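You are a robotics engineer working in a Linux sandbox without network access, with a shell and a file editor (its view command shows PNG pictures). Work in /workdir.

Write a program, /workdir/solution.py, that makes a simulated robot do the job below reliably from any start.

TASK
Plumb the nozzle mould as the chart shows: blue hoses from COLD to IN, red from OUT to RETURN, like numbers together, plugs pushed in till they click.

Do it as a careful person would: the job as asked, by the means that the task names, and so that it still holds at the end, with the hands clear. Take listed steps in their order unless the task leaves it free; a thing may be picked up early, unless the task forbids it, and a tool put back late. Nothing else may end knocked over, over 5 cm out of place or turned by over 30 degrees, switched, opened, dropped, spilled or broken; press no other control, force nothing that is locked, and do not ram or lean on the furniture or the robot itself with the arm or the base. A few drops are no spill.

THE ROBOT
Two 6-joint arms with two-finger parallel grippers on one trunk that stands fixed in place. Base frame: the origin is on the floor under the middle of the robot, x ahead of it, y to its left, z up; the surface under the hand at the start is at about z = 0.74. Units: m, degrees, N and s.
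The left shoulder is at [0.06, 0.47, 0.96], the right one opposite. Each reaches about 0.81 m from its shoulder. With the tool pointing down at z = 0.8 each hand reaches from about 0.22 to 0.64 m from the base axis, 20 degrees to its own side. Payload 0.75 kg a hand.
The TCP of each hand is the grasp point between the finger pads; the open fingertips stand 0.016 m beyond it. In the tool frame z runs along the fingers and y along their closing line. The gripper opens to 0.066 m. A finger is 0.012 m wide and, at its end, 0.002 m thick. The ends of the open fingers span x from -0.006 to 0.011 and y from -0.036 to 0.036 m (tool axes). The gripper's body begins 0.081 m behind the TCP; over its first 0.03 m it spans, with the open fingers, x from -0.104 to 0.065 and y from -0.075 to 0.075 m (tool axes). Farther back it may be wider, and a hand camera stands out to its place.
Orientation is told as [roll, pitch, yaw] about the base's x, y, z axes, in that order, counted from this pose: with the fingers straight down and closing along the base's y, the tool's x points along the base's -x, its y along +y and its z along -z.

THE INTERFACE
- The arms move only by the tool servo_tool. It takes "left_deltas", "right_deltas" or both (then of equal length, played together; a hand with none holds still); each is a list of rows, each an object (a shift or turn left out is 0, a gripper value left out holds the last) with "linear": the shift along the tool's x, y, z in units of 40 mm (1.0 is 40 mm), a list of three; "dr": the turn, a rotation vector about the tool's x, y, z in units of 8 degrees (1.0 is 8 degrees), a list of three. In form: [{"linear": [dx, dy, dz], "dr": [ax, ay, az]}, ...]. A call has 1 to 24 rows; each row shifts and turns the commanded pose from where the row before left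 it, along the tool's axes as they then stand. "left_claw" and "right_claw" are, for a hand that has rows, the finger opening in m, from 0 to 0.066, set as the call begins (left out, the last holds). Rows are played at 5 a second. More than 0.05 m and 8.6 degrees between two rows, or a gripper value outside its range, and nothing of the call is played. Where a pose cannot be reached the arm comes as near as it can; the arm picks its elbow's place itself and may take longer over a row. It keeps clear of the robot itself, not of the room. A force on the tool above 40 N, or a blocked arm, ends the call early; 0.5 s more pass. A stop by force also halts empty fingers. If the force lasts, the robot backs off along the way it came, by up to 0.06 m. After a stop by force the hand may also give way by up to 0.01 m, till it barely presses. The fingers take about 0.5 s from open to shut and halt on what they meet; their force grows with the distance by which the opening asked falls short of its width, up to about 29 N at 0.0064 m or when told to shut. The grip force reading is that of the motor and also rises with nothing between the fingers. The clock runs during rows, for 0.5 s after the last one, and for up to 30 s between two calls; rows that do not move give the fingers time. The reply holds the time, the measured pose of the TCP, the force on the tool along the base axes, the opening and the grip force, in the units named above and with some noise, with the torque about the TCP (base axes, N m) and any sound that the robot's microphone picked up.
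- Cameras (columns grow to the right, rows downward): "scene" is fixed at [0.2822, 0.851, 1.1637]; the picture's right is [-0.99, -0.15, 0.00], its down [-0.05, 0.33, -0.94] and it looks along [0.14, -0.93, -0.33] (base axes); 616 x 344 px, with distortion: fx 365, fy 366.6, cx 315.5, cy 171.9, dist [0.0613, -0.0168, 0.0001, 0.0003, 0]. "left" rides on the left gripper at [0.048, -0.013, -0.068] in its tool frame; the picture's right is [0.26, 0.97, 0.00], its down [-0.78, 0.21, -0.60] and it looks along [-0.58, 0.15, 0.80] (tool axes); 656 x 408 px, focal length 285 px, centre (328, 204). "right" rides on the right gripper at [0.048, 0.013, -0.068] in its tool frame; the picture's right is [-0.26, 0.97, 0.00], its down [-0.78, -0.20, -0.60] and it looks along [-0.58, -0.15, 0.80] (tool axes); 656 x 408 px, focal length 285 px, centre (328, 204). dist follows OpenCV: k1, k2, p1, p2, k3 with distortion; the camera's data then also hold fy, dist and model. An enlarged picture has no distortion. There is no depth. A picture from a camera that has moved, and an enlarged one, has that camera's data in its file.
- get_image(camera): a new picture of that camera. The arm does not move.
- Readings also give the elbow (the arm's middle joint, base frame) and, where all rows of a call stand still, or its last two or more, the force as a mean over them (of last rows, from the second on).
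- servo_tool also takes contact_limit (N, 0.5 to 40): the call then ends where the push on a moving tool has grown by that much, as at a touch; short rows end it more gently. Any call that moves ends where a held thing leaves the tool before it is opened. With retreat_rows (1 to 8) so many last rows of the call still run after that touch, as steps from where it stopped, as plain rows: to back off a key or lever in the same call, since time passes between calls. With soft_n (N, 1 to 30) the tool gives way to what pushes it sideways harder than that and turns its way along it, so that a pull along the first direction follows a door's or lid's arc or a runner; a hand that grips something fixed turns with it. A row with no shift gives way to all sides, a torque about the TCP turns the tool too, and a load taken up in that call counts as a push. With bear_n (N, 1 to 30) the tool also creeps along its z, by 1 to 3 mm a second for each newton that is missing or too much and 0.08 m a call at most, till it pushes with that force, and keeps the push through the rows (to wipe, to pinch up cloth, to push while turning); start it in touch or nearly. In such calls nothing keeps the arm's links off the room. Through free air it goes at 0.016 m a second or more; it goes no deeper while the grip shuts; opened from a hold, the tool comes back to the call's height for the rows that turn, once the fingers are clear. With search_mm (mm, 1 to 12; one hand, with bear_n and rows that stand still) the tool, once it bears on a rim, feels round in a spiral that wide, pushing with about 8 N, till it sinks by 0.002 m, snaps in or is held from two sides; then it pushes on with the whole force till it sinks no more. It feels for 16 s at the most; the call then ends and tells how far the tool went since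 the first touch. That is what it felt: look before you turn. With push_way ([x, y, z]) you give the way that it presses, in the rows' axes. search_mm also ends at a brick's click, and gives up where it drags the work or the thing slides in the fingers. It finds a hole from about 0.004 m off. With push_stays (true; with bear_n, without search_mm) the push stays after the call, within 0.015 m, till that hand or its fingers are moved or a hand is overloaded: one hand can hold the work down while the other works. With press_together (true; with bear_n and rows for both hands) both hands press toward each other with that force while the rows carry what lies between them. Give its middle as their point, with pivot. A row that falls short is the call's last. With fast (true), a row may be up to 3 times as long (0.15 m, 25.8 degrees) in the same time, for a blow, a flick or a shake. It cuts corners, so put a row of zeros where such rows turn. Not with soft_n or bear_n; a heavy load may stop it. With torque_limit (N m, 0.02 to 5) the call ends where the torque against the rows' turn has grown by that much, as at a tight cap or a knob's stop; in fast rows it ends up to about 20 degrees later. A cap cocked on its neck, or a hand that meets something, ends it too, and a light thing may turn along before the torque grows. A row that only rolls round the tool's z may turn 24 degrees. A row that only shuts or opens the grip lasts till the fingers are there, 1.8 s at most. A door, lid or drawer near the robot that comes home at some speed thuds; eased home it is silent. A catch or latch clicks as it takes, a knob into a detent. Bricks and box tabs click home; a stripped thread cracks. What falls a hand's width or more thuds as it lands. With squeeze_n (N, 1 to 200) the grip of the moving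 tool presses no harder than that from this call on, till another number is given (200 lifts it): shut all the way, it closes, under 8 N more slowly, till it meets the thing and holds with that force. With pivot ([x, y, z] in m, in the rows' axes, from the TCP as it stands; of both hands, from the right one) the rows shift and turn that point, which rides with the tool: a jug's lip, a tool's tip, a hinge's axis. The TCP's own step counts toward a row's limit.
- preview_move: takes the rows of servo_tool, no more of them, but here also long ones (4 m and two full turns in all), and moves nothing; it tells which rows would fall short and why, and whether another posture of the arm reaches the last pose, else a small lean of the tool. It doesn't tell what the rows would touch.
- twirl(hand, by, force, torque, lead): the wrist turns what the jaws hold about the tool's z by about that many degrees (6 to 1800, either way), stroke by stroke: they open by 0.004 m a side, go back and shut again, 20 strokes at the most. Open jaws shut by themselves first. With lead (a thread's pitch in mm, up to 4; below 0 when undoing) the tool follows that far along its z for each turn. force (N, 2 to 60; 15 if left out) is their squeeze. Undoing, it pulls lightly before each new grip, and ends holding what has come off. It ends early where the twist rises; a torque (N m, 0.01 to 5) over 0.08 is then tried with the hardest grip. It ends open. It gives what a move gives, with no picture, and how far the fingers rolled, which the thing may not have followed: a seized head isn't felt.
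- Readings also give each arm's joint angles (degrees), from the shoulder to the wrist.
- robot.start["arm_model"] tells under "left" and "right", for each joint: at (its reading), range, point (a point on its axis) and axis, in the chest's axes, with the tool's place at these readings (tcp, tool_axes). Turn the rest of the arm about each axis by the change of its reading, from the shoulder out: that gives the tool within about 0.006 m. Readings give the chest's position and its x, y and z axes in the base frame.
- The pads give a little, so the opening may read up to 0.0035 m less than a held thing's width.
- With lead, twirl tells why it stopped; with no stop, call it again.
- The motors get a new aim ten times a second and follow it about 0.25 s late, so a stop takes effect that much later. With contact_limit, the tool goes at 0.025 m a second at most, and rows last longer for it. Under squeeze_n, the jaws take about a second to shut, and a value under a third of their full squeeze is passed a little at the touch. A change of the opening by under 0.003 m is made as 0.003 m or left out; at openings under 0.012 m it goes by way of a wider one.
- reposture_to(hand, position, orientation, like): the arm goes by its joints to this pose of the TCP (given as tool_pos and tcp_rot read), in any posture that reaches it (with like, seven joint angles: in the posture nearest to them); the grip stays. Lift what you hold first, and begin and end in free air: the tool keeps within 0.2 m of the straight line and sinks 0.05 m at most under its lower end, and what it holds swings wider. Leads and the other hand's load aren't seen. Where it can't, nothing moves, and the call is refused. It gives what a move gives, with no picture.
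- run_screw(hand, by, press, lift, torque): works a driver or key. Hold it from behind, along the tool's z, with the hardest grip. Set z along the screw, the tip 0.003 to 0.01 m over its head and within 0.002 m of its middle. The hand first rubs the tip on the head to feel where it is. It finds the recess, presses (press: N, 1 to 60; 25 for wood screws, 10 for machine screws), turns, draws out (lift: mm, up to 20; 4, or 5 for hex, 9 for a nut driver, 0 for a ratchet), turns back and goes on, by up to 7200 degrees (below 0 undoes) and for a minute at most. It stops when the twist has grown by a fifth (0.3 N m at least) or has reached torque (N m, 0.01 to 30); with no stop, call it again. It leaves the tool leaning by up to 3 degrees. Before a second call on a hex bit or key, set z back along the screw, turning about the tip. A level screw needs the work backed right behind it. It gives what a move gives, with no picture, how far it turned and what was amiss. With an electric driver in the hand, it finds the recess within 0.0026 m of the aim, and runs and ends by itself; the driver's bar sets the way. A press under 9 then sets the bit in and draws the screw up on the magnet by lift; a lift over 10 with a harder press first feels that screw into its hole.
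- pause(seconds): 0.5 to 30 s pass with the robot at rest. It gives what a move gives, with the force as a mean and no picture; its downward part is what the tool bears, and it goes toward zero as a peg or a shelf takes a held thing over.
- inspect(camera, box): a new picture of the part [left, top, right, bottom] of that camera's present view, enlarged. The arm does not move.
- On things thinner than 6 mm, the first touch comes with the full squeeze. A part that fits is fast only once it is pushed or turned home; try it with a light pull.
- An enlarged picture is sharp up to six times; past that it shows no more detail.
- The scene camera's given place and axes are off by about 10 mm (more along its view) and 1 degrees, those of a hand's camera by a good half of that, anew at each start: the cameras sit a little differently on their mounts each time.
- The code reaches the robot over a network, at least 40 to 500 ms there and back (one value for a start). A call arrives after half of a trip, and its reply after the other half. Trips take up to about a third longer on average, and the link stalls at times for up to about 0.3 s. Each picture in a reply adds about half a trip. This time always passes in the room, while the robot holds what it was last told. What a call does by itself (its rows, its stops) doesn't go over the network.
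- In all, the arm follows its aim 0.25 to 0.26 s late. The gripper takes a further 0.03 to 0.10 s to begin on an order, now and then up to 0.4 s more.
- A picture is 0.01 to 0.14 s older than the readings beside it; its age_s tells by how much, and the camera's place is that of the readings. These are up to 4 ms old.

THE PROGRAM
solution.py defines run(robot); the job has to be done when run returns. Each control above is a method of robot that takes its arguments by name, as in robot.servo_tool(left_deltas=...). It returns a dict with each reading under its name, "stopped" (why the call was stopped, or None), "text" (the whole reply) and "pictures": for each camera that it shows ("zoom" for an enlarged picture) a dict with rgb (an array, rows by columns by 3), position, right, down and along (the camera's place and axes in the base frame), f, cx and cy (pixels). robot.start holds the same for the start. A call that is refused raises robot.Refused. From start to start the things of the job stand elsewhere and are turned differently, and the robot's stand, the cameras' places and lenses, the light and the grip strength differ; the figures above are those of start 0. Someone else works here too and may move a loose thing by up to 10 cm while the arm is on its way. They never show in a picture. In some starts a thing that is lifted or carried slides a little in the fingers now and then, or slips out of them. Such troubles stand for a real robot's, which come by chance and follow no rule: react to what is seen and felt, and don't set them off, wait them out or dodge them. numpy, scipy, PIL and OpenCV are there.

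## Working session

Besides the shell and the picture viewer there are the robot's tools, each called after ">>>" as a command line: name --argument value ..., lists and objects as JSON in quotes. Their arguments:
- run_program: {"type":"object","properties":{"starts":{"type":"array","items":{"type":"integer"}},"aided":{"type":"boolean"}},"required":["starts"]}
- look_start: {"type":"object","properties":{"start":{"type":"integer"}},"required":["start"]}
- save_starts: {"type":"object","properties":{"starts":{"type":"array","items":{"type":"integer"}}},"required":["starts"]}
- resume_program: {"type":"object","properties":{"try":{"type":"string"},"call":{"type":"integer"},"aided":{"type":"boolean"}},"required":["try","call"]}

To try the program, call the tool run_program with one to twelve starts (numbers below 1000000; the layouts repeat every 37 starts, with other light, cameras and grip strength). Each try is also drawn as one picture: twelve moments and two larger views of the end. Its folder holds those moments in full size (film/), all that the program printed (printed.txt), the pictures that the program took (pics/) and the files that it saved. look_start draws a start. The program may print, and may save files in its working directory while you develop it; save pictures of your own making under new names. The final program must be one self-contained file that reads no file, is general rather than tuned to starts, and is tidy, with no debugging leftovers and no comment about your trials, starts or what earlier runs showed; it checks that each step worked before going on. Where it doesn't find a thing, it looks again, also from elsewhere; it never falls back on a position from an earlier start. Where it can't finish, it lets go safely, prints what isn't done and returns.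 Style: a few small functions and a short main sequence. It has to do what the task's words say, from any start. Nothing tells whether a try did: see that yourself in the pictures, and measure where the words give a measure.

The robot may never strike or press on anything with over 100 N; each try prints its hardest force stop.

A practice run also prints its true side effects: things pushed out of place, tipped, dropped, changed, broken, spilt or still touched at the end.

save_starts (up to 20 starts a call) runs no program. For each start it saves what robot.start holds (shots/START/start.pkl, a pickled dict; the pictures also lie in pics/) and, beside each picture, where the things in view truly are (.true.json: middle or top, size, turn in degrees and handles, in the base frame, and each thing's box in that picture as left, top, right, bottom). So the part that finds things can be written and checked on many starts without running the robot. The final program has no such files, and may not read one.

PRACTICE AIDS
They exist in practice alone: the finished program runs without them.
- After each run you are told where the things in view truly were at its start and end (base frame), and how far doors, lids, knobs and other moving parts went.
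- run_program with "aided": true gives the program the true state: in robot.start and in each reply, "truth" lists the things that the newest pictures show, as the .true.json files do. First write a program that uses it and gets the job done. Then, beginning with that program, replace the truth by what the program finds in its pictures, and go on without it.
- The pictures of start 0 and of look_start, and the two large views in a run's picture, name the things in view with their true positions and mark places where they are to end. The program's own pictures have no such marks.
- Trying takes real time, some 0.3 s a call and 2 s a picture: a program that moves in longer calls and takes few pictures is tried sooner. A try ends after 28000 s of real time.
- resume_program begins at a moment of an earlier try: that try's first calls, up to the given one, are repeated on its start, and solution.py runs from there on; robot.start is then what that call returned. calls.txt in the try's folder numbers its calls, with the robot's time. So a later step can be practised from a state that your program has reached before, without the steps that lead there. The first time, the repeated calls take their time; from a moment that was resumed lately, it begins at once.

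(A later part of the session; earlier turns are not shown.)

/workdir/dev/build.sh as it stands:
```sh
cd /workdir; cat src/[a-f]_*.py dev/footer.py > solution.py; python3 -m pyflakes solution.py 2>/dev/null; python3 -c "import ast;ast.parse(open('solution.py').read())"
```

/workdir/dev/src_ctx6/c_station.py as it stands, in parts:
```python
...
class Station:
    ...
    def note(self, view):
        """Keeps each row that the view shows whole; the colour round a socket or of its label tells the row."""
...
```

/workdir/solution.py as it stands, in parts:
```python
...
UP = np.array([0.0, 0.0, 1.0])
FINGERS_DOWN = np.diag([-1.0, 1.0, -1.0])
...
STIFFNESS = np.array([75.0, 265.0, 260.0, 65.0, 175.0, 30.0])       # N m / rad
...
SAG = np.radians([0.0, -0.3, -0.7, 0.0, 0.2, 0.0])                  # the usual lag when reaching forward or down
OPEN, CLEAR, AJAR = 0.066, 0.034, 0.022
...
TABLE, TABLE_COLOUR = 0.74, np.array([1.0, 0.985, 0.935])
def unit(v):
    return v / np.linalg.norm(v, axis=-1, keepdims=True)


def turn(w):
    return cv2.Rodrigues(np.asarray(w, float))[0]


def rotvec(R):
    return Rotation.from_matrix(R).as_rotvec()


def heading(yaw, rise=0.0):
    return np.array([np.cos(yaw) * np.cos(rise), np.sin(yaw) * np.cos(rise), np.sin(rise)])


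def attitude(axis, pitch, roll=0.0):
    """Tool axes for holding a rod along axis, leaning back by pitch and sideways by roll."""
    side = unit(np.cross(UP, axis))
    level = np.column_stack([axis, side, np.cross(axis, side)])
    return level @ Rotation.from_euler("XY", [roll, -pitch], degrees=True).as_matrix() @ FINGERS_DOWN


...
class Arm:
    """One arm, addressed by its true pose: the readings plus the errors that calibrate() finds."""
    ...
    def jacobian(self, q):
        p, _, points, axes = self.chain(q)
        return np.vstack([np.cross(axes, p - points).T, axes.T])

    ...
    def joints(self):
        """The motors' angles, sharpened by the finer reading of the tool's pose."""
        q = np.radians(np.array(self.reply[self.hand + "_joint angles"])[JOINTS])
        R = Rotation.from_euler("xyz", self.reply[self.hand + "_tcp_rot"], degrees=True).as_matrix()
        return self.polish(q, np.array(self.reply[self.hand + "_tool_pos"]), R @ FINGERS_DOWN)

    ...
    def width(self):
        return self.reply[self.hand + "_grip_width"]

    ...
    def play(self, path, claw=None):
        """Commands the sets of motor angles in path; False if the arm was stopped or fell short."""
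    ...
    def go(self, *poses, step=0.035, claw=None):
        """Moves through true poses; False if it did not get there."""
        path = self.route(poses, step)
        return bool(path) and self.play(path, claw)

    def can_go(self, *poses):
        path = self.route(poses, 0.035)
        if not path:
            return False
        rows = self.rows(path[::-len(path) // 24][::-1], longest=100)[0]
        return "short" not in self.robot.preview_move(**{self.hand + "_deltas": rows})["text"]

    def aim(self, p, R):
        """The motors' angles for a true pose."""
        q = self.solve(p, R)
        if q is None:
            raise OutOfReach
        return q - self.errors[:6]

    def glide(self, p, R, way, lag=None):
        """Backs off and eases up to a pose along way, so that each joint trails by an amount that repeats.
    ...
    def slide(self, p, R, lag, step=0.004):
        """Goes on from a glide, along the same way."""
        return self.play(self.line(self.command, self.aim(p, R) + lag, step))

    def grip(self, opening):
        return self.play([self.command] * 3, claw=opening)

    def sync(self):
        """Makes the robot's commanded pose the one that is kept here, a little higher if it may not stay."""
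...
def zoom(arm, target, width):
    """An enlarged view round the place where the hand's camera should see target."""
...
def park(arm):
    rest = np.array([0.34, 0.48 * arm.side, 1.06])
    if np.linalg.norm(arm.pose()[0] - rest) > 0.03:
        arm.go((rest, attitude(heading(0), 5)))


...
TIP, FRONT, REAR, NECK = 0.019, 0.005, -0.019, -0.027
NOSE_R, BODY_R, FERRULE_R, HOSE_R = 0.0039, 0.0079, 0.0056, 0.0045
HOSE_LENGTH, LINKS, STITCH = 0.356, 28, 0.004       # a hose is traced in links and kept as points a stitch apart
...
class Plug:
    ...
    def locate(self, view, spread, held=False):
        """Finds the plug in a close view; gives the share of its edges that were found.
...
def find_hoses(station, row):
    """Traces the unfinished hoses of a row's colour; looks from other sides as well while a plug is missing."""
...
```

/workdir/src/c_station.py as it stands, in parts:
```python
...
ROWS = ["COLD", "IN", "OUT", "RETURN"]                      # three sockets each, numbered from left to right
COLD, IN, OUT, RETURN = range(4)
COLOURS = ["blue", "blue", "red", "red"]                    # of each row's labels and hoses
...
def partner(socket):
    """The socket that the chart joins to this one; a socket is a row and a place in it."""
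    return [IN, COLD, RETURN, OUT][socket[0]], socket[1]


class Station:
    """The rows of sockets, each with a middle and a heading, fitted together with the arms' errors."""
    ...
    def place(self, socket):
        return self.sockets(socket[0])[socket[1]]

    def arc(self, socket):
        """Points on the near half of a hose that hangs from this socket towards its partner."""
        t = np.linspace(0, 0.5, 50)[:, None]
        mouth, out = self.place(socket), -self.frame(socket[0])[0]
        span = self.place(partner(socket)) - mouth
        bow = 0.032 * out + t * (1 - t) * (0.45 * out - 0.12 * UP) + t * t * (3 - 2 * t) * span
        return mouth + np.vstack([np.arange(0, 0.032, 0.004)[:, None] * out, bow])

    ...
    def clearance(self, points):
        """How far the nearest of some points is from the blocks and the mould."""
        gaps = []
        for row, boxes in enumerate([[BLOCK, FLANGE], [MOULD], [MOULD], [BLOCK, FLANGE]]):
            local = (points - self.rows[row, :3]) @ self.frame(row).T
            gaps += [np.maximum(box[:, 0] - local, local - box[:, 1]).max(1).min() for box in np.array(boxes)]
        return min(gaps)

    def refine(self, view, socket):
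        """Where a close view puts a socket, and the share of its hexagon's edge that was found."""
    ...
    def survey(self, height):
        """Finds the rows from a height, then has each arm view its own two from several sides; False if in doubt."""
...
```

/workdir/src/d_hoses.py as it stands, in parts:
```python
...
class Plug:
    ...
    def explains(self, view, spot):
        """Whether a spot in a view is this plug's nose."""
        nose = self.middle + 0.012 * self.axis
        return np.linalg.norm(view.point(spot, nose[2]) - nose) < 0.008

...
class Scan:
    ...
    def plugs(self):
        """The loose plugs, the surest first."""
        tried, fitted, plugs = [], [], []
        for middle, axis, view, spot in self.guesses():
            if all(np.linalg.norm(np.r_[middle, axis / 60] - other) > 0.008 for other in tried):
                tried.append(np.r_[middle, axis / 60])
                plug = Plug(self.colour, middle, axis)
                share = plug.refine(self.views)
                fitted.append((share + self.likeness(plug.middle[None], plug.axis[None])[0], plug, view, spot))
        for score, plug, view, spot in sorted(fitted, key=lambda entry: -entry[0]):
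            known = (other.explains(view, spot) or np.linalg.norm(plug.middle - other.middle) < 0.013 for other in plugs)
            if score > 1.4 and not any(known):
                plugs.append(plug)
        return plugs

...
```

```bash
cd /workdir; cat src/f_job.py
```

```text
COLOURS = ["blue", "blue", "red", "red"]                    # of the hoses in each row
SLANTS = [(0.0, 0, -10), (0.04, 25, 5), (-0.08, -25, -20)]   # for views of the table: shift, yaw and pitch


def find_hoses(station, row):
    """Traces the unfinished hoses of a row's colour; looks from other sides as well while a plug is missing."""
    arm, colour, (inner, outer) = station.arms[row // 2], COLOURS[row], [(1, 0), (2, 3)][row // 2]
    ahead, left, _ = station.frame(inner)
    middle = station.rows[1:3, :3].mean(0) - 0.13 * ahead - 0.045 * UP
    count = sum((outer, number) not in station.filled for number in range(3))
    seated = [Plug(colour, station.place(socket) - FRONT * ahead, ahead, socket) for socket in station.filled
              if socket[0] == inner and partner(socket) not in station.filled]
    park(station.arms[1 - row // 2])
    arm.grip(OPEN)
    views = []
    for shift, yaw, pitch in SLANTS:
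        for aside in -0.02, 0.1, 0.22, 0.34, 0.46:
            target = middle + (aside + shift) * arm.side * left
            if look_at(arm, target, 0.42, station.rows[inner, 3] + np.radians(yaw), pitch):
                views.append(zoom(arm, target - 0.03 * ahead, 410))
        scan = Scan(views, colour, station)
        hoses = list(scan.hoses((seated + scan.plugs())[:8], count, arm.side * left))
        if sum(not (hose.plug.hidden or hose.far.hidden) for hose in hoses) >= count:
            break
    return hoses


def foresight(station, options):
    """For each hose and socket, the least that loose plugs come to lie under hanging hoses if that one is next."""
    @functools.lru_cache(None)
    def cover(hose, socket):
        depth = intrusion(*holding(hose.plug.middle, hose.plug.axis, 24, 0), station.arc(socket))
        return 4000 * np.clip(depth + 0.02, 0, 0.04)

    @functools.lru_cache(None)
    def total(hose, socket, options):
        rest = frozenset(option for option in options if option[0] is not hose and option[1] != socket)
        passed = {s for _, s in rest if s[0] == socket[0] and (s[1] - socket[1]) * (partner(s)[0] - s[0]) > 0}
        return (5 * len(passed) + sum(cover(other, socket) for other in {other for other, _ in rest})
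                + min((total(*option, rest) for option in rest), default=0))

    return [total(*option, frozenset(options)) for option in options]


def obstacles(station, hoses, own):
    """Points on all hoses but one."""
    traced = [hose.far.socket for hose in hoses]
    return np.vstack([np.zeros((0, 3))] + [hose.course for hose in hoses if hose is not own]
                     + [station.arc(socket) for socket in station.filled if socket not in traced])


def random_tug(hose, random):
    """A place on a hose, a shift and a turn for it, and the plug's middle and axis after that.

    Near the fingers a hose moves with them; farther off it only follows a pull along itself."""
    course, i = hose.course, int(15 + 65 * random.random() ** 2)
    if i * STITCH < 0.1:
        shift = random.uniform(0.03, 0.1) * heading(random.uniform(-np.pi, np.pi))
        twist = turn(random.normal(0, 0.5) * UP)
        return i, shift, twist, course[i] + shift + twist @ (hose.plug.middle - course[i]), twist @ hose.plug.axis
    n = random.integers(8, 38)
    shift = n * STITCH * turn(random.normal(0, 0.4) * UP) @ unit((course[i + 2] - course[i - 2]) * [1, 1, 0])
    return i, shift, np.eye(3), course[n + 5], course[n + 3] - course[n + 7]


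def tugs(station, hose, others):
    """Ways to draw a plug into the open by its hose: cost, arm, and the poses to take it at and to leave it at."""
    random, course, hanging = np.random.default_rng(0), hose.course, others[others[:, 2] > TABLE + 0.02]
    frame, mould = station.frame(1) * [[1], [1 if hose.plug.colour == "blue" else -1], [1]], station.rows[1:3, :3].mean(0)
    edge = min(-0.25, ((course - mould) @ frame[0]).min())
    for _ in range(900):
        i, shift, twist, middle, axis = random_tug(hose, random)
        spot, (ahead, aside, _) = course[i], frame @ (middle - mould)
        if hose.far.socket:
            slack = max(np.linalg.norm(spot - hose.far.middle), 0.8 * (0.4 - i * STITCH))
            safe = np.linalg.norm(spot + shift - hose.far.middle) < slack
        else:
            safe = ((spot + shift + (course - spot) @ twist.T - mould) @ frame[0]).min() > edge
        if not (safe and -0.22 < ahead < -0.045 and abs(aside) < 0.5):
            continue
        along = unit(course[i + 2] - course[i - 2]) * random.choice([1, -1])
        p, R = holding(spot - GRIP_AT * along - 0.004 * UP, along, 15, 0)
        pose = holding(np.r_[middle[:2], TABLE + BODY_R], unit(axis * [1, 1, 0]), 24, 0)
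        path = max(intrusion(p + share * shift + 0.015 * UP, R, hanging) for share in (0.25, 0.5, 0.75, 1))
        after = min(effort(arm, station, *pose, others) for arm in station.arms) + 9000 * max(0, path + 0.006)
        after += 1000 * max(0, -aside) + 150 * (i * STITCH + np.linalg.norm(shift))
        for arm in station.arms:
            cost = max(effort(arm, station, p, R, others), strain(arm, station, p + shift, twist @ R))
            if cost < 100:
                yield cost + after, arm, (p, R), (p + shift, twist @ R)


def within_reach(arm, p, R):
    """Whether the arm can come down to a pose, with some room to its own body."""
    return arm.can_go((p + 0.1 * UP, R), (p - 0.012 * UP, R), (p - [0.012, 0, 0.012], R))


def setback(failures, point):
    """A cost for trying again where a grasp has already been tried."""
    return 50 * sum(np.linalg.norm(point - at) < 0.012 for at in failures)


def connect_one(station, hoses, options, failures):
    """Takes the best of the options' plugs to its socket; False if none can be taken where it lies."""
    moves = []
    for (hose, socket), burial in zip(options, foresight(station, options)):
        trouble = hose.doubt + setback(failures, hose.plug.middle)
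        if trouble < 100 and not hose.plug.hidden:
            moves += [(burial + trouble + 80 * hose.under + cost / 2, hose.plug, socket, *hold)
                      for cost, hold in holds(station, hose.plug, socket, obstacles(station, hoses, hose))]
    for cost, plug, socket, arm, pitch, take_roll, put_roll in sorted(moves, key=lambda move: move[0]):
        if within_reach(arm, *holding(plug.middle, plug.axis, pitch, take_roll)):
            note('MOVE', round(cost), plug.middle, socket, arm.hand, pitch, take_roll, put_roll)
            failures.append(plug.middle)
            with free_hand(station, arm):
                held = pick(arm, plug, pitch, take_roll)
                state = held and Delivery(arm, station, plug, held, socket, put_roll).finish()
                note('DONE', state)
                if state:
                    station.filled[socket] = state == "home"
            return True
    return False


def free_one(station, hoses, due, failures):
    """Draws one of the plugs that are due to where it can be seen and taken."""
    moves = [(cost + setback(failures, start[0]), arm, start, goal)
             for hose in due for cost, arm, start, goal in tugs(station, hose, obstacles(station, hoses, hose))]
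    for cost, arm, start, goal in sorted(moves, key=lambda move: move[0])[:30]:
        if within_reach(arm, *start) and within_reach(arm, *goal):
            note('TUG', round(cost), arm.hand, start[0] * 1e3, (goal[0] - start[0]) * 1e3, np.degrees(rotvec(goal[1] @ start[1].T)))
            failures.append(start[0])
            with free_hand(station, arm):
                tug(arm, start, goal)
            return


@contextlib.contextmanager
def free_hand(station, arm):
    """Gives an arm the table to itself, and has it let go in the end."""
    park(station.arms[arm is station.arms[0]])
    with contextlib.suppress(OutOfReach, arm.robot.Refused):
        yield
    let_go(arm)


def fill(station, rows):
    """Plugs hoses into these rows: any loose one at the mould, the one from the partner socket at a block."""
    failures = []
    for _ in range(4 + 9 * len(rows)):
        sockets = [socket for socket in itertools.product(rows, range(3))
                   if socket not in station.filled and (socket[0] in (1, 2) or partner(socket) in station.filled)]
        if not sockets:
            return
        hoses = [hose for row in sorted({row for row, _ in sockets}) for hose in find_hoses(station, row)]
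        options = [(hose, socket) for hose in hoses for socket in sockets if hose.plug.colour == COLOURS[socket[0]]
                   and hose.far.socket == (None if socket[0] in (1, 2) else partner(socket))]
        if not connect_one(station, hoses, options, failures):
            free_one(station, hoses, [hose for hose in hoses if hose in dict(options)], failures)


def run(robot):
    arms = [Arm(robot, hand) for hand in ("left", "right")]
    for arm in arms:
        arm.sync()
    for arm in arms:
        park(arm)
        View(arm)
    station = Station(arms)
    if station.survey():
        note('cal', station.rows, [arm.errors for arm in arms])
        for rows in (1, 2), (0,), (3,):
            fill(station, rows)
    for arm in arms:
        park(arm)
    for row, number in itertools.product(range(4), range(3)):
        if not station.filled.get((row, number)):
            print(f"Not done: no plug has clicked into {ROWS[row]} {number + 1}.")
```

```bash
cd /workdir; cat > src/e_hand.py <<'EOF'


# ---------------------------------------------------------------- Taking hold

# Points on the hand with its fingers ajar, in the tool's axes; the first four are the fingertips.
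HAND = np.array([(x, sign * y, z) for x, y, z in [
    (0, 13, 16), (10, 13, 16), (-7, 21, 0), (14, 21, 0), (-16, 30, -20), (-16, 13, -20), (20, 30, -20),
    (-28, 37, -48), (-28, 15, -48), (32, 37, -45), (-22, 76, -74), (-22, 50, -74), (-22, 20, -74), (22, 76, -74),
    (0, 76, -74), (-33, 76, -100), (-33, 30, -100), (-100, 31, -95), (-113, 31, -120), (-62, 31, -112), (60, 22, -70)]
    for sign in (1, -1)]) / 1000
GRIP_POINT, GRIP_AT = np.array([0, 0, 0.0105]), -0.009      # this point of the tool goes to this place on a plug
HOVER, CARRY_Z = 0.05, TABLE + 0.095


def holding(middle, axis, pitch, roll):
    """The tool's pose for holding a plug, with the fingertips at most just touching the table."""
    R = attitude(axis, pitch, roll)
    p = middle + GRIP_AT * axis - R @ GRIP_POINT
    return p + R[:, 2] / R[2, 2] * max(0, TABLE - 0.0015 - (p + HAND[:4] @ R.T)[:, 2].min()), R


def strain(arm, station, p, R):
    """Zero for an easy pose with room to spare, 100 or more for one that will not do."""
    ease, room = arm.ease(p, R), station.clearance(p + HAND @ R.T)
    return max(0, 20 - ease) + 3 * max(0, 10 - ease) + 3000 * max(0, 0.008 - room) + 100 * (ease < 3 or room < 0.002)


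def intrusion(p, R, points):
    """How deep the fingers, taken as one wedge, cut into any of these points as they come down to a pose."""
    x, y, z = np.moveaxis((points[:, None] - p - np.arange(0, 0.06, 0.005)[:, None] * UP) @ R, -1, 0)
    back = 0.016 - z
    depths = [back, 0.013 + 0.4 * back - np.abs(y), 0.008 + 0.35 * back - np.abs(x - 0.003)]
    return np.min(depths, axis=0).max(initial=-1)


def effort(arm, station, p, R, others):
    """Like strain, for reaching down to a pose between the points of other hoses."""
    worst = max(strain(arm, station, p + sway, R) for sway in ([0, 0, 0], [0, 0.011, HOVER], [0, -0.011, HOVER]))
    return worst + 9000 * max(0, intrusion(p, R, others) + 0.006)


def holds(station, plug, socket, others):
    """The arm, pitch and two rolls that could take a plug from where it lies to a socket, each with its cost."""
    axis = station.frame(socket[0])[0]
    seat = station.place(socket) - FRONT * axis
    for arm, pitch in itertools.product(station.arms, (15, 20, 25, 30, 35)):
        askew = np.degrees(np.arccos(unit((seat - arm.points[0]) * [1, 1, 0]) @ axis))
        put, put_roll = min((strain(arm, station, *holding(seat, axis, pitch, roll)) + abs(roll) / 2, roll)
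                            for roll in (0, -12, 12, -24, 24))
        for roll in (0, -7, 7, -14, 14) if put < 100 else ():
            take = effort(arm, station, *holding(plug.middle, plug.axis, pitch, roll), others)
            if take < 100:
                leaning = roll ** 2 / 7 + abs(pitch - 24) / 3 + max(0, askew - 35)
                yield take + put + leaning, (arm, pitch, roll, put_roll)


def within_reach(arm, p, R):
    """Whether the arm can come down to a pose, with some room to its own body."""
    return arm.can_go((p + 0.1 * UP, R), (p - 0.012 * UP, R), (p - [0.012, 0, 0.012], R))


def has_plug(arm):
    return abs(arm.width() - 0.015) < 0.0025


def hover(arm, p, R):
    """Brings the fingers, ajar, over a pose; gives the arm's lag there, or None."""
    if not arm.go((p + 0.1 * UP - 0.02 * unit(R[:, 2] * [1, 1, 0]), R), claw=AJAR):
        return None
    lag = arm.glide(p + HOVER * UP, R, -UP)
    return None if arm.reply["stopped"] else lag


def descend(arm, p, R, lag):
    """Goes on down to a pose; False if something is in the fingers' way."""
    for _ in range(3):
        lag = arm.glide(p + 0.022 * UP, R, -UP, lag)
        miss = arm.pose()[0] - p - 0.022 * UP
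        note('  glide', miss * 1e3, np.degrees(lag))
        if miss[2] > 0.007:
            return False
        if np.linalg.norm(miss) < 0.0015:
            break
    arm.slide(p, R, lag)
    note('  down', (arm.pose()[0] - p) * 1e3)
    return arm.pose()[0][2] < p[2] + 0.009


def pick(arm, plug, pitch, roll):
    """Looks at a loose plug from close by and, if it still lies there, grasps it.

    Gives its middle and axis in the tool's axes, or None."""
    lag, before = hover(arm, *holding(plug.middle, plug.axis, pitch, roll)), plug.middle
    if lag is None:
        return None
    share = plug.locate(zoom(arm, plug.middle, 270), (0.004, 0.004, 0.002, 0.12, 0.04))
    note('hover', round(share, 2), (plug.middle - before) * 1e3, plug.middle * 1e3)
    there = share > 0.45 and np.linalg.norm(plug.middle - before) < 0.012
    if not (there and descend(arm, *holding(plug.middle, plug.axis, pitch, roll), lag)):
        return None
    arm.grip(SHUT)
    p, R = arm.pose()
    note('  grip', arm.width() * 1e3, arm.reply[arm.hand + '_gripper_force'], R.T @ (plug.middle - p) * 1e3)
    return (R.T @ (plug.middle - p) * [1, 0, 1], unit(R.T @ plug.axis * [1, 0, 1])) if has_plug(arm) else None


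def tug(arm, start, goal):
    """Takes a hose at one pose, lifts it a little and draws it to another."""
    lag = hover(arm, *start)
    if lag is not None and descend(arm, *start, lag):
        arm.grip(SHUT)
        note('  pinch', arm.width() * 1e3)
        if 0.004 < arm.width() < 0.012:
            arm.go(*((p + 0.018 * UP, R) for p, R in (start, goal)), step=0.008)


def let_go(arm):
    """Opens the fingers and draws them back, or straight up if there is no room for that."""
    arm.grip(CLEAR)
    p, R = arm.pose()
    if not arm.go((p - 0.04 * R[:, 2], R), (p - 0.08 * R[:, 2] + 0.04 * UP, R), step=0.015):
        arm.go((arm.pose()[0] + 0.1 * UP, R), step=0.015)
    arm.sync()


# ---------------------------------------------------------------- Plugging in

DIP = 0.1           # a level push makes the arm rise, so it is aimed down by this slope
SINK = 0.0005       # the tip sinks by this much as it slides in
LEAD = 0.072        # a command much farther from the hand than this counts as a blocked arm
# Force (N) and slope of each push: straight and ever harder, then rocking up and down.
PUSHES = [(12, 0), (14, 0), (16, 0), (18, 0), (20, 0), (21, 0), (22, 0), (23, 0), (24, 0),
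          (24, -0.2), (24, 0.2), (26, -0.3), (26, 0.3), (26, 0), (28, -0.2), (28, 0.2), (29, 0)]


class Delivery:
    """A held plug on its way into a socket."""

    def __init__(self, arm, station, plug, held, socket, roll):
        self.arm, self.station, self.plug, self.held, self.socket, self.roll = arm, station, plug, held, socket, roll
        self.axis, self.place = station.frame(socket[0])[0], station.place(socket)
        self.source, self.lag = arm.pose(), SAG

    def presenting(self, depth, offset=0.0):
        """The tool's pose that puts the plug along the socket, with its tip this deep."""
        middle, own = self.held
        R = attitude(self.axis, 0, self.roll) @ attitude(FINGERS_DOWN @ own, 0).T @ FINGERS_DOWN
        return self.place + depth * self.axis + offset - R @ (middle + TIP * own), R

    def tip(self):
        """Where the tip is from the socket's mouth: how deep, to the left and up."""
        p, R = self.arm.pose()
        return self.station.frame(self.socket[0]) @ (p + R @ (self.held[0] + TIP * self.held[1]) - self.place)

    def over(self, p, R):
        """A pose at carrying height over p, drawn back from the sockets."""
        return np.r_[(p - max(0, (p - self.place) @ self.axis + 0.07) * self.axis)[:2], CARRY_Z], R

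    def carry(self):
        """Lifts the plug over the other hoses and brings it in front of the socket; False if it did not get there."""
        p, R = self.source
        return self.arm.go((p + 0.025 * UP, R), self.over(p, R), self.over(*self.presenting(-0.045)), step=0.02)

    def put_back(self):
        p, R = self.source
        self.arm.go(self.over(*self.arm.pose()), self.over(p, R), (p + 0.03 * UP, R), (p + 0.01 * UP, R), step=0.015)

    def look(self):
        """Sees how the plug sits in the fingers now; gives the view, or None if the plug is not found there."""
        p, R = self.arm.pose()
        plug, view = self.plug, zoom(self.arm, p + R @ (self.held[0] + 0.013 * self.held[1]), 280)
        for scale in 1, 2.5:
            plug.middle, plug.axis = p + R @ self.held[0], R @ self.held[1]
            share = plug.locate(view, (0.003 * scale, 0.0007, 0.0025 * scale, 0.015, 0.12 * scale), held=True)
            note('look', round(share, 2), (R.T @ (plug.middle - p) - self.held[0]) * 1e3, np.degrees(R.T @ plug.axis - self.held[1]))
            if share > 0.5:
                self.held = R.T @ (plug.middle - p), R.T @ plug.axis
                return view
        return None

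    def line_up(self):
        """Looks at the plug and the socket together; False if the plug is not held so that it can go in."""
        arm = self.arm
        p, R = self.presenting(-0.024, (0.004 - 0.03 * self.held[1][2]) * UP)     # low enough to bare the socket
        self.lag = arm.glide(p - 0.007 * arm.side * R[:, 1], R, self.axis)
        view = has_plug(arm) and self.look()
        if not view:
            return False
        seen, share = self.station.refine(view, self.socket)
        note('socket', round(share, 2), (seen - self.place) * 1e3)
        if share > 0.3:
            self.place = seen + SINK * UP
        note('strain', round(arm.ease(*self.presenting(TIP - FRONT))), round(strain(arm, self.station, *self.presenting(TIP - FRONT))))
        return strain(arm, self.station, *self.presenting(TIP - FRONT)) < 100

    def press(self, force, rows, learn=0.0, slope=0.0):
        """Bends the soft joints so that the tip pushes in with this force, and steers the plug level and straight."""
        arm, q, (depth, aside, _) = self.arm, self.arm.joints(), self.tip()
        left = np.cross(UP, self.axis)
        astray = arm.aim(*self.presenting(depth, aside * left)) - q
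        self.lag = self.lag + learn * astray
        J, lever = arm.jacobian(q), self.place + (depth - 0.004) * self.axis - arm.pose()[0]
        along, across = (J.T @ np.r_[way, np.cross(lever, way)] / STIFFNESS
                         for way in (self.axis + (slope - DIP) * UP, left))
        most = LEAD / np.linalg.norm(J[:3, 0])
        side = (np.clip(force * along[0], -most, most) - force * along[0]) / across[0]
        arm.play(list(np.linspace(arm.command, q + astray + self.lag + force * along + side * across, rows + 1)[1:]))
        note('  push', force, round(side), self.tip() * 1e3, np.degrees(arm.pose()[1] @ self.held[1] - self.axis)[1:], arm.reply[arm.hand + '_ft_force'], arm.sounds[-1], (arm.reply['stopped'] or '')[30:55])

    def enter(self):
        """Brings the tip before the hole until it arrives true, then slides it in; False on a miss."""
        for _ in range(8):
            self.lag = self.arm.glide(*self.presenting(-0.002), self.axis, self.lag)
            note('  glide', self.tip() * 1e3, np.degrees(self.lag))
            if np.linalg.norm(self.tip()[1:]) < 0.0007:
                break
        self.arm.slide(*self.presenting(0.002), self.lag, step=0.0015)
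        note('  enter', self.tip() * 1e3)
        for force in 5, 9:
            self.press(force, 3)
        return self.tip()[0] > 0.0016

    def click(self):
        """Pushes till the plug is heard to snap in, then eases off; False if it was not heard."""
        lag, sounds = self.lag, self.arm.sounds
        self.place = self.place + self.tip()[2] * UP
        sounds.clear()
        for force, slope in PUSHES:
            self.press(force, 2, 0.5, slope)
            depth, aside, up = self.tip()
            on_rim, slipping = force >= 20 and depth < 0.005, np.hypot(aside, up) > 0.005 or depth > 0.02
            if "snap" in "".join(sounds) or on_rim or slipping:
                break
        self.arm.play([self.arm.joints()] * 2)
        self.lag = lag
        return "snap" in "".join(sounds)

    def seat(self):
        """Pushes the entered plug home, with a new grip if need be. Gives "home", "loose" or, if it is out, None."""
        for _ in range(3):
            if self.click():
                return "home"
            seen, (depth, aside, up) = self.look(), self.tip()
            note('seat', self.tip() * 1e3)
            if not seen or depth < 0.004 or np.hypot(aside, up) > 0.003:
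                return None
            self.arm.grip(AJAR)
            self.arm.grip(SHUT)
            self.look()
        return "loose"

    def finish(self):
        """Gives "home" or "loose" for a plug left in the socket, None for one that was lost or put back."""
        for _ in range(4 if self.carry() else 0):
            if not self.line_up():
                break
            state = self.enter() and self.seat()
            if state:
                return state
            self.arm.slide(*self.presenting(-0.015), self.lag - 1.2 * self.arm.drag)
        if self.arm.width() > 0.004:
            self.put_back()
        return None
EOF
cat > src/f_job.py <<'EOF'


# ---------------------------------------------------------------- Choosing the next move

def foresight(station, options):
    """For each hose and socket, the least that loose plugs come to lie under hanging hoses if that one is next."""
    @functools.lru_cache(None)
    def cover(hose, socket):
        depth = intrusion(*holding(hose.plug.middle, hose.plug.axis, 24, 0), station.arc(socket))
        return 4000 * np.clip(depth + 0.02, 0, 0.04)

    @functools.lru_cache(None)
    def total(hose, socket, options):
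        rest = frozenset(option for option in options if option[0] is not hose and option[1] != socket)
        passed = {s for _, s in rest if s[0] == socket[0] and (s[1] - socket[1]) * (partner(s)[0] - s[0]) > 0}
        return (5 * len(passed) + sum(cover(other, socket) for other in {other for other, _ in rest})
                + min((total(*option, rest) for option in rest), default=0))

    return [total(*option, frozenset(options)) for option in options]


def obstacles(station, hoses, own):
    """Points on all hoses but one."""
    traced = [hose.far.socket for hose in hoses]
    return np.vstack([np.zeros((0, 3))] + [hose.course for hose in hoses if hose is not own]
                     + [station.arc(socket) for socket in station.filled if socket not in traced])


def random_tug(hose, random):
    """A place on a hose, a shift and a turn for it, and the plug's middle and axis after that.

    Near the fingers a hose moves with them; farther off it only follows a pull along itself."""
    course, i = hose.course, int(15 + 65 * random.random() ** 2)
    if i * STITCH < 0.1:
        shift = random.uniform(0.03, 0.1) * heading(random.uniform(-np.pi, np.pi))
        twist = turn(random.normal(0, 0.5) * UP)
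        return i, shift, twist, course[i] + shift + twist @ (hose.plug.middle - course[i]), twist @ hose.plug.axis
    n = random.integers(8, 38)
    shift = n * STITCH * turn(random.normal(0, 0.4) * UP) @ unit((course[i + 2] - course[i - 2]) * [1, 1, 0])
    return i, shift, np.eye(3), course[n + 5], course[n + 3] - course[n + 7]


def tugs(station, hose, others):
    """Ways to draw a plug into the open by its hose: cost, arm, and the poses to take it at and to leave it at."""
    random, course, hanging = np.random.default_rng(0), hose.course, others[others[:, 2] > TABLE + 0.02]
    frame, mould = station.frame(IN) * [[1], [1 if hose.plug.colour == "blue" else -1], [1]], station.middle()
    edge = min(-0.25, ((course - mould) @ frame[0]).min())
    for _ in range(900):
        i, shift, twist, middle, axis = random_tug(hose, random)
        spot, (ahead, aside, _) = course[i], frame @ (middle - mould)
        if hose.far.socket:
            slack = max(np.linalg.norm(spot - hose.far.middle), 0.8 * (0.4 - i * STITCH))
            safe = np.linalg.norm(spot + shift - hose.far.middle) < slack
        else:
            safe = ((spot + shift + (course - spot) @ twist.T - mould) @ frame[0]).min() > edge
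        if not (safe and -0.22 < ahead < -0.045 and abs(aside) < 0.5):
            continue
        along = unit(course[i + 2] - course[i - 2]) * random.choice([1, -1])
        p, R = holding(spot - GRIP_AT * along - 0.004 * UP, along, 15, 0)
        pose = holding(np.r_[middle[:2], TABLE + BODY_R], unit(axis * [1, 1, 0]), 24, 0)
        path = max(intrusion(p + share * shift + 0.015 * UP, R, hanging) for share in (0.25, 0.5, 0.75, 1))
        after = min(effort(arm, station, *pose, others) for arm in station.arms) + 9000 * max(0, path + 0.006)
        after += 1000 * max(0, -aside) + 150 * (i * STITCH + np.linalg.norm(shift))
        for arm in station.arms:
            cost = max(effort(arm, station, p, R, others), strain(arm, station, p + shift, twist @ R))
            if cost < 100:
                yield cost + after, arm, (p, R), (p + shift, twist @ R)


def setback(tried, point):
    """A cost for going again where a grasp has already been tried."""
    return 50 * sum(np.linalg.norm(point - at) < 0.012 for at in tried)


# ---------------------------------------------------------------- The job

@contextlib.contextmanager
def working(station, arm):
    """Gives an arm the table to itself, and has it let go in the end."""
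    for other in station.arms:
        if other is not arm:
            other.park()
    with contextlib.suppress(OutOfReach, arm.robot.Refused):
        yield
    let_go(arm)


def connect_one(station, hoses, options, tried):
    """Takes the best of the options' plugs to its socket; False if none can be taken where it lies."""
    moves = []
    for (hose, socket), burial in zip(options, foresight(station, options)):
        trouble = hose.doubt + setback(tried, hose.plug.middle)
        if trouble < 100 and not hose.plug.hidden:
            moves += [(burial + trouble + 80 * hose.under + cost / 2, hose.plug, socket, *hold)
                      for cost, hold in holds(station, hose.plug, socket, obstacles(station, hoses, hose))]
    for _, plug, socket, arm, pitch, take_roll, put_roll in sorted(moves, key=lambda move: move[0]):
        if within_reach(arm, *holding(plug.middle, plug.axis, pitch, take_roll)):
            note('MOVE', round(_), plug.middle, socket, arm.hand, pitch, take_roll, put_roll)
            tried.append(plug.middle)
            with working(station, arm):
                held = pick(arm, plug, pitch, take_roll)
                state = held and Delivery(arm, station, plug, held, socket, put_roll).finish()
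                note('DONE', state)
                if state:
                    station.filled[socket] = state == "home"
            return True
    return False


def free_one(station, hoses, due, tried):
    """Draws one of the plugs that are due to where it can be seen and taken."""
    moves = [(cost + setback(tried, start[0]), arm, start, goal)
             for hose in due for cost, arm, start, goal in tugs(station, hose, obstacles(station, hoses, hose))]
    for _, arm, start, goal in sorted(moves, key=lambda move: move[0])[:30]:
        if within_reach(arm, *start) and within_reach(arm, *goal):
            note('TUG', round(_), arm.hand, start[0] * 1e3, (goal[0] - start[0]) * 1e3, np.degrees(rotvec(goal[1] @ start[1].T)))
            tried.append(start[0])
            with working(station, arm):
                tug(arm, start, goal)
            return


def fill(station, rows):
    """Plugs hoses into these rows: any loose one at the mould, the one from the partner socket at a block."""
    tried = []
    for _ in range(4 + 9 * len(rows)):
        far_ends = {socket: partner(socket) if socket[0] in (COLD, RETURN) else None
                    for socket in itertools.product(rows, range(3)) if socket not in station.filled}
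        sockets = [socket for socket, far in far_ends.items() if far is None or far in station.filled]
        if not sockets:
            return
        hoses = [hose for row in sorted({row for row, _ in sockets}) for hose in find_hoses(station, row)]
        options = [(hose, socket) for hose in hoses for socket in sockets
                   if hose.plug.colour == COLOURS[socket[0]] and hose.far.socket == far_ends[socket]]
        if not connect_one(station, hoses, options, tried):
            free_one(station, hoses, [hose for hose in hoses if hose in dict(options)], tried)


def report(station):
    for row, number in itertools.product(range(len(ROWS)), range(3)):
        if not station.filled.get((row, number)):
            print(f"Not done: no plug has clicked into {ROWS[row]} {number + 1}.")


def run(robot):
    arms = [Arm(robot, hand) for hand in ("left", "right")]
    station = Station(arms)
    with contextlib.suppress(robot.Refused):
        for arm in arms:
            arm.sync()
        for arm in arms:
            arm.park()
        if any(station.survey(height) for height in (1.0, 1.06)):
            note('cal', station.rows, [arm.errors for arm in arms])
            for rows in (IN, OUT), (COLD,), (RETURN,):
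                fill(station, rows)
    for arm in arms:
        arm.park()
    report(station)
EOF
sh dev/build.sh; grep -v "note(" solution.py | awk 'length>120{print NR": "length}' ; cat dev/sumr.py; diff <(cat dev/src_ctx6/c_station.py) src/c_station.py | head -150
```

```text
699: 121
1205: 156
1216: 157
import sys,glob,re
run=int(sys.argv[1]); starts=sys.argv[2:] or sorted((d.split('start')[-1] for d in glob.glob(f'/workdir/runs/{run:03d}_start*')),key=int)
for s in starts:
    try: T=open(f'/workdir/runs/{run:03d}_start{s}/notes.txt').read().splitlines()
    except Exception: continue
    out=[]; cur=None
    for l in T:
        w=l.split()
        if len(w)<2 or not w[0].isdigit(): continue
        if w[1]=='scan':
            c=[int(x) for x in re.findall(r'\((\d+), \[',l)]
            m=c[1]-c[0] if len(c)>1 else 0
            if (m<20 or int(w[3])%2) and not (out and out[-1].startswith('<') and out[-1].split()[1]==w[2][0]+w[3]): out.append(f'<{w[0]} {w[2][0]}{w[3]} m{m}>')
        elif w[1]=='MOVE': cur=dict(i=w[0],s=''.join(re.findall(r'\((\d), (\d)\)',l)[0]),e=0,f='',x='',st=0)
        elif w[1]=='TUG': out.append(f'{{{w[0]} TUG {w[2]}}}'); cur=dict(x='',st=0)
        elif w[1]=='pinch': out.append('p%.1f'%float(w[2]))
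        elif w[1]=='enter': cur['e']+=1
        elif w[1]=='seat': cur['x']+='R'
        elif w[1]=='hover':
            cur['st']=1
            if float(w[2])<0.7: cur['x']+='h'+w[2]
        elif w[1]=='down': cur['st']=2
        elif w[1]=='grip':
            cur['st']=3
            if not 12.5<float(w[2])<17.5: cur['x']+='g%.0f'%float(w[2])
        elif w[1]=='look' and float(w[2])<0.55: cur['x']+='l'
        elif w[1]=='push' and 'snap' in l: cur['f']=w[2]
        elif w[1]=='DONE':
            ok=w[2]=='home' and cur['e']<=2 and not cur['x'] and int(cur['f'] or 0)<25
            out.append(cur['s']+"'"*(cur['e']-1) if ok else f"[{cur['i']} {cur['s']} e{cur['e']} f{cur['f']} {cur['x']} {w[2]}{'' if w[2]=='home' else cur['st']}]")
        elif w[1].isupper() and w[1] not in('MOVE','DONE'): out.append(f'{{{w[0]} {" ".join(w[1:])[:60]}}}')
    print(s,':',' '.join(out))
3,4c3,8
< ROWS = ["COLD", "IN", "OUT", "RETURN"]                      # three sockets each, from left to right
< ROW_PLACES = np.array([0.315, 0.0675, -0.0675, -0.315])     # from the middle of the mould
---
> # ---------------------------------------------------------------- The mould and the two blocks
> 
> ROWS = ["COLD", "IN", "OUT", "RETURN"]                      # three sockets each, numbered from left to right
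> COLD, IN, OUT, RETURN = range(4)
> COLOURS = ["blue", "blue", "red", "red"]                    # of each row's labels and hoses
> ROW_PLACES = np.array([0.315, 0.0675, -0.0675, -0.315])     # to the left of the mould's middle
7c11,12
< BLOCK, FLANGE = [(0, 0.045), (-0.073, 0.073), (-0.05, 0.06)], [(-0.004, 0.05), (-0.093, 0.093), (-0.05, -0.034)]
---
> BLOCK = [(0, 0.045), (-0.073, 0.073), (-0.05, 0.06)]
> FLANGE = [(-0.004, 0.05), (-0.093, 0.093), (-0.05, -0.034)]
8a14,15
> LABELS = [(0, 0.001), (-0.07, 0.07), (-0.015, 0.035)]
> # Views of a row: distance, yaw, pitch and roll.
14c21
<     return socket[0] ^ 1, socket[1]
---
>     return [IN, COLD, RETURN, OUT][socket[0]], socket[1]
24,26c31,32
<     def sockets(self, row):
<         middle, yaw = self.rows[row, :3], self.rows[row, 3]
<         return middle + np.outer([1, 0, -1], SPACING * heading(yaw + np.pi / 2))
---
>     def middle(self):
>         return self.rows[[IN, OUT], :3].mean(0)
28a35
>         """The ways inwards, to the left and upwards."""
31a39,41
>     def sockets(self, row):
>         return self.rows[row, :3] + np.outer([1, 0, -1], SPACING * self.frame(row)[1])
> 
38,39c48,50
<         mouth, out = self.place(socket), -heading(self.rows[socket[0], 3])
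<         bow = 0.032 * out + t * (1 - t) * (0.45 * out - 0.12 * UP) + t * t * (3 - 2 * t) * (self.place(partner(socket)) - mouth)
---
>         mouth, out = self.place(socket), -self.frame(socket[0])[0]
>         span = self.place(partner(socket)) - mouth
>         bow = 0.032 * out + t * (1 - t) * (0.45 * out - 0.12 * UP) + t * t * (3 - 2 * t) * span
43,45c54,55
<         """The corners of the coloured parts: the two blocks and the mould's labelled face."""
<         for row in range(4):
<             box = BLOCK if row in (0, 3) else [(0, 0.001), (-0.07, 0.07), (-0.015, 0.035)]
---
>         """The corners of the coloured parts: the two blocks and the mould's labels."""
>         for row, box in enumerate([BLOCK, LABELS, LABELS, BLOCK]):
51c61
<         for row in range(4):
---
>         for row, boxes in enumerate([[BLOCK, FLANGE], [MOULD], [MOULD], [BLOCK, FLANGE]]):
53,54c63
<             for box in np.array([BLOCK, FLANGE] if row in (0, 3) else [MOULD]):
<                 gaps.append(np.maximum(box[:, 0] - local, local - box[:, 1]).max(1).min())
---
>             gaps += [np.maximum(box[:, 0] - local, local - box[:, 1]).max(1).min() for box in np.array(boxes)]
61c70,71
<         sides = [("brass", a + share * (b - a), a + b, b - a) for a, b in zip(corners, corners[1:]) for share in (0.25, 0.5, 0.75)]
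---
>         sides = [("brass", a + share * (b - a), a + b, b - a)
>                  for a, b in zip(corners, corners[1:]) for share in (0.25, 0.5, 0.75)]
66,67c76,77
<     def note(self, view):
<         """Keeps each row that the view shows whole; the colour round a socket or of its label tells the row."""
---
>     def sight(self, view):
>         """Keeps each row that the view shows whole; the colour under a socket or of its label tells the row."""
72,73c82,83
<             for row, colour, height in (0, "blue", -0.02), (3, "red", -0.02), (1, "blue", 0.023), (2, "red", 0.023):
<                 if np.mean(view.sample(colour, view.pixel(p + patch + height * UP)) > 0.25) > 0.3:
---
>             for row, height in (COLD, -0.02), (RETURN, -0.02), (IN, 0.023), (OUT, 0.023):
>                 if np.mean(view.sample(COLOURS[row], view.pixel(p + patch + height * UP)) > 0.25) > 0.3:
85,89c95,100
<         def unpack(x):
<             self.rows = np.column_stack([x[24:27] + np.outer(ROW_PLACES, heading(x[27] + np.pi / 2)), np.full(4, x[27])])
<             self.rows += x[28:].reshape(3, 4)[[0, 1, 1, 2]]
<             for arm, errors in zip(self.arms, x[:24].reshape(2, 12)):
<                 arm.errors = errors.copy()
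---
>         def misses(x):
>             errors, middle, yaw, shifts = x[:24].reshape(2, 12), x[24:27], x[27], x[28:].reshape(3, 4)
>             self.rows = np.column_stack([middle + np.outer(ROW_PLACES, heading(yaw + np.pi / 2)), np.full(4, yaw)])
>             self.rows += shifts[[0, 1, 1, 2]]
>             for arm, own in zip(self.arms, errors):
>                 arm.errors = own.copy()
91a103
>             return np.ravel([(view.pixel(self.sockets(row)) - seen) / view.f for view, row, seen in self.sightings])
93,97c105
<         def misses(x):
<             unpack(x)
<             return np.ravel([(view.pixel(self.sockets(row)) - pixels) / view.f for view, row, pixels in self.sightings])
< 
<         middles = [view.point(pixels[1], SOCKET_Z) - [0, ROW_PLACES[row], 0] for view, row, pixels in self.sightings]
---
>         middles = [view.point(seen[1], SOCKET_Z) - [0, ROW_PLACES[row], 0] for view, row, seen in self.sightings]
104,105c112,114
<     def survey(self):
<         """Finds the rows from afar, then has each arm view its own two from several sides."""
---
>     def survey(self, height):
>         """Finds the rows from a height, then has each arm view its own two from several sides; False if in doubt."""
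>         self.sightings.clear()
108,110c117,119
<                 arm.go((np.array([0.28, y * arm.side, 1.0]), attitude(heading(0), 10)))
<                 self.note(View(arm, [128, 80, 528, 330]))
<                 park(arm)
---
>                 arm.go((np.array([0.28, y * arm.side, height]), attitude(heading(0), 10)))
>                 self.sight(View(arm, [128, 80, 528, 330]))
>                 arm.park()
113c122
<         for arm, rows in zip(self.arms, [(0, 1), (3, 2)]):
---
>         for arm, rows in zip(self.arms, [(COLD, IN), (RETURN, OUT)]):
118,119c127,128
<                         self.note(View(arm, [168, 104, 488, 303]))
<             park(arm)
---
>                         self.sight(View(arm, [168, 104, 488, 303]))
>             arm.park()
```

```bash
cd /workdir; python3 - <<'EOF'
p='src/d_hoses.py'
s=open(p).read()
old='''            known = (other.explains(view, spot) or np.linalg.norm(plug.middle - other.middle) < 0.013 for other in plugs)
            if score > 1.4 and not any(known):
'''
new='''            known = any(other.explains(view, spot) or np.linalg.norm(plug.middle - other.middle) < 0.013
                        for other in plugs)
            if score > 1.4 and not known:
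'''
assert old in s
open(p,'w').write(s.replace(old,new))
EOF
cat > dev/final.sh <<'EOF'
cd /workdir; cat src/[a-f]_*.py | grep -v '^ *note(' > solution.py
python3 -m pyflakes solution.py; python3 -c "import ast;ast.parse(open('solution.py').read())"
awk 'length>120{print "long " NR": "length}' solution.py; grep -n "note\b" solution.py; wc -l solution.py
EOF
sh dev/final.sh; sh dev/build.sh; cp -r src dev/src_ctx7a
```

```text
1194 solution.py
python3.13: No module named pyflakes
```

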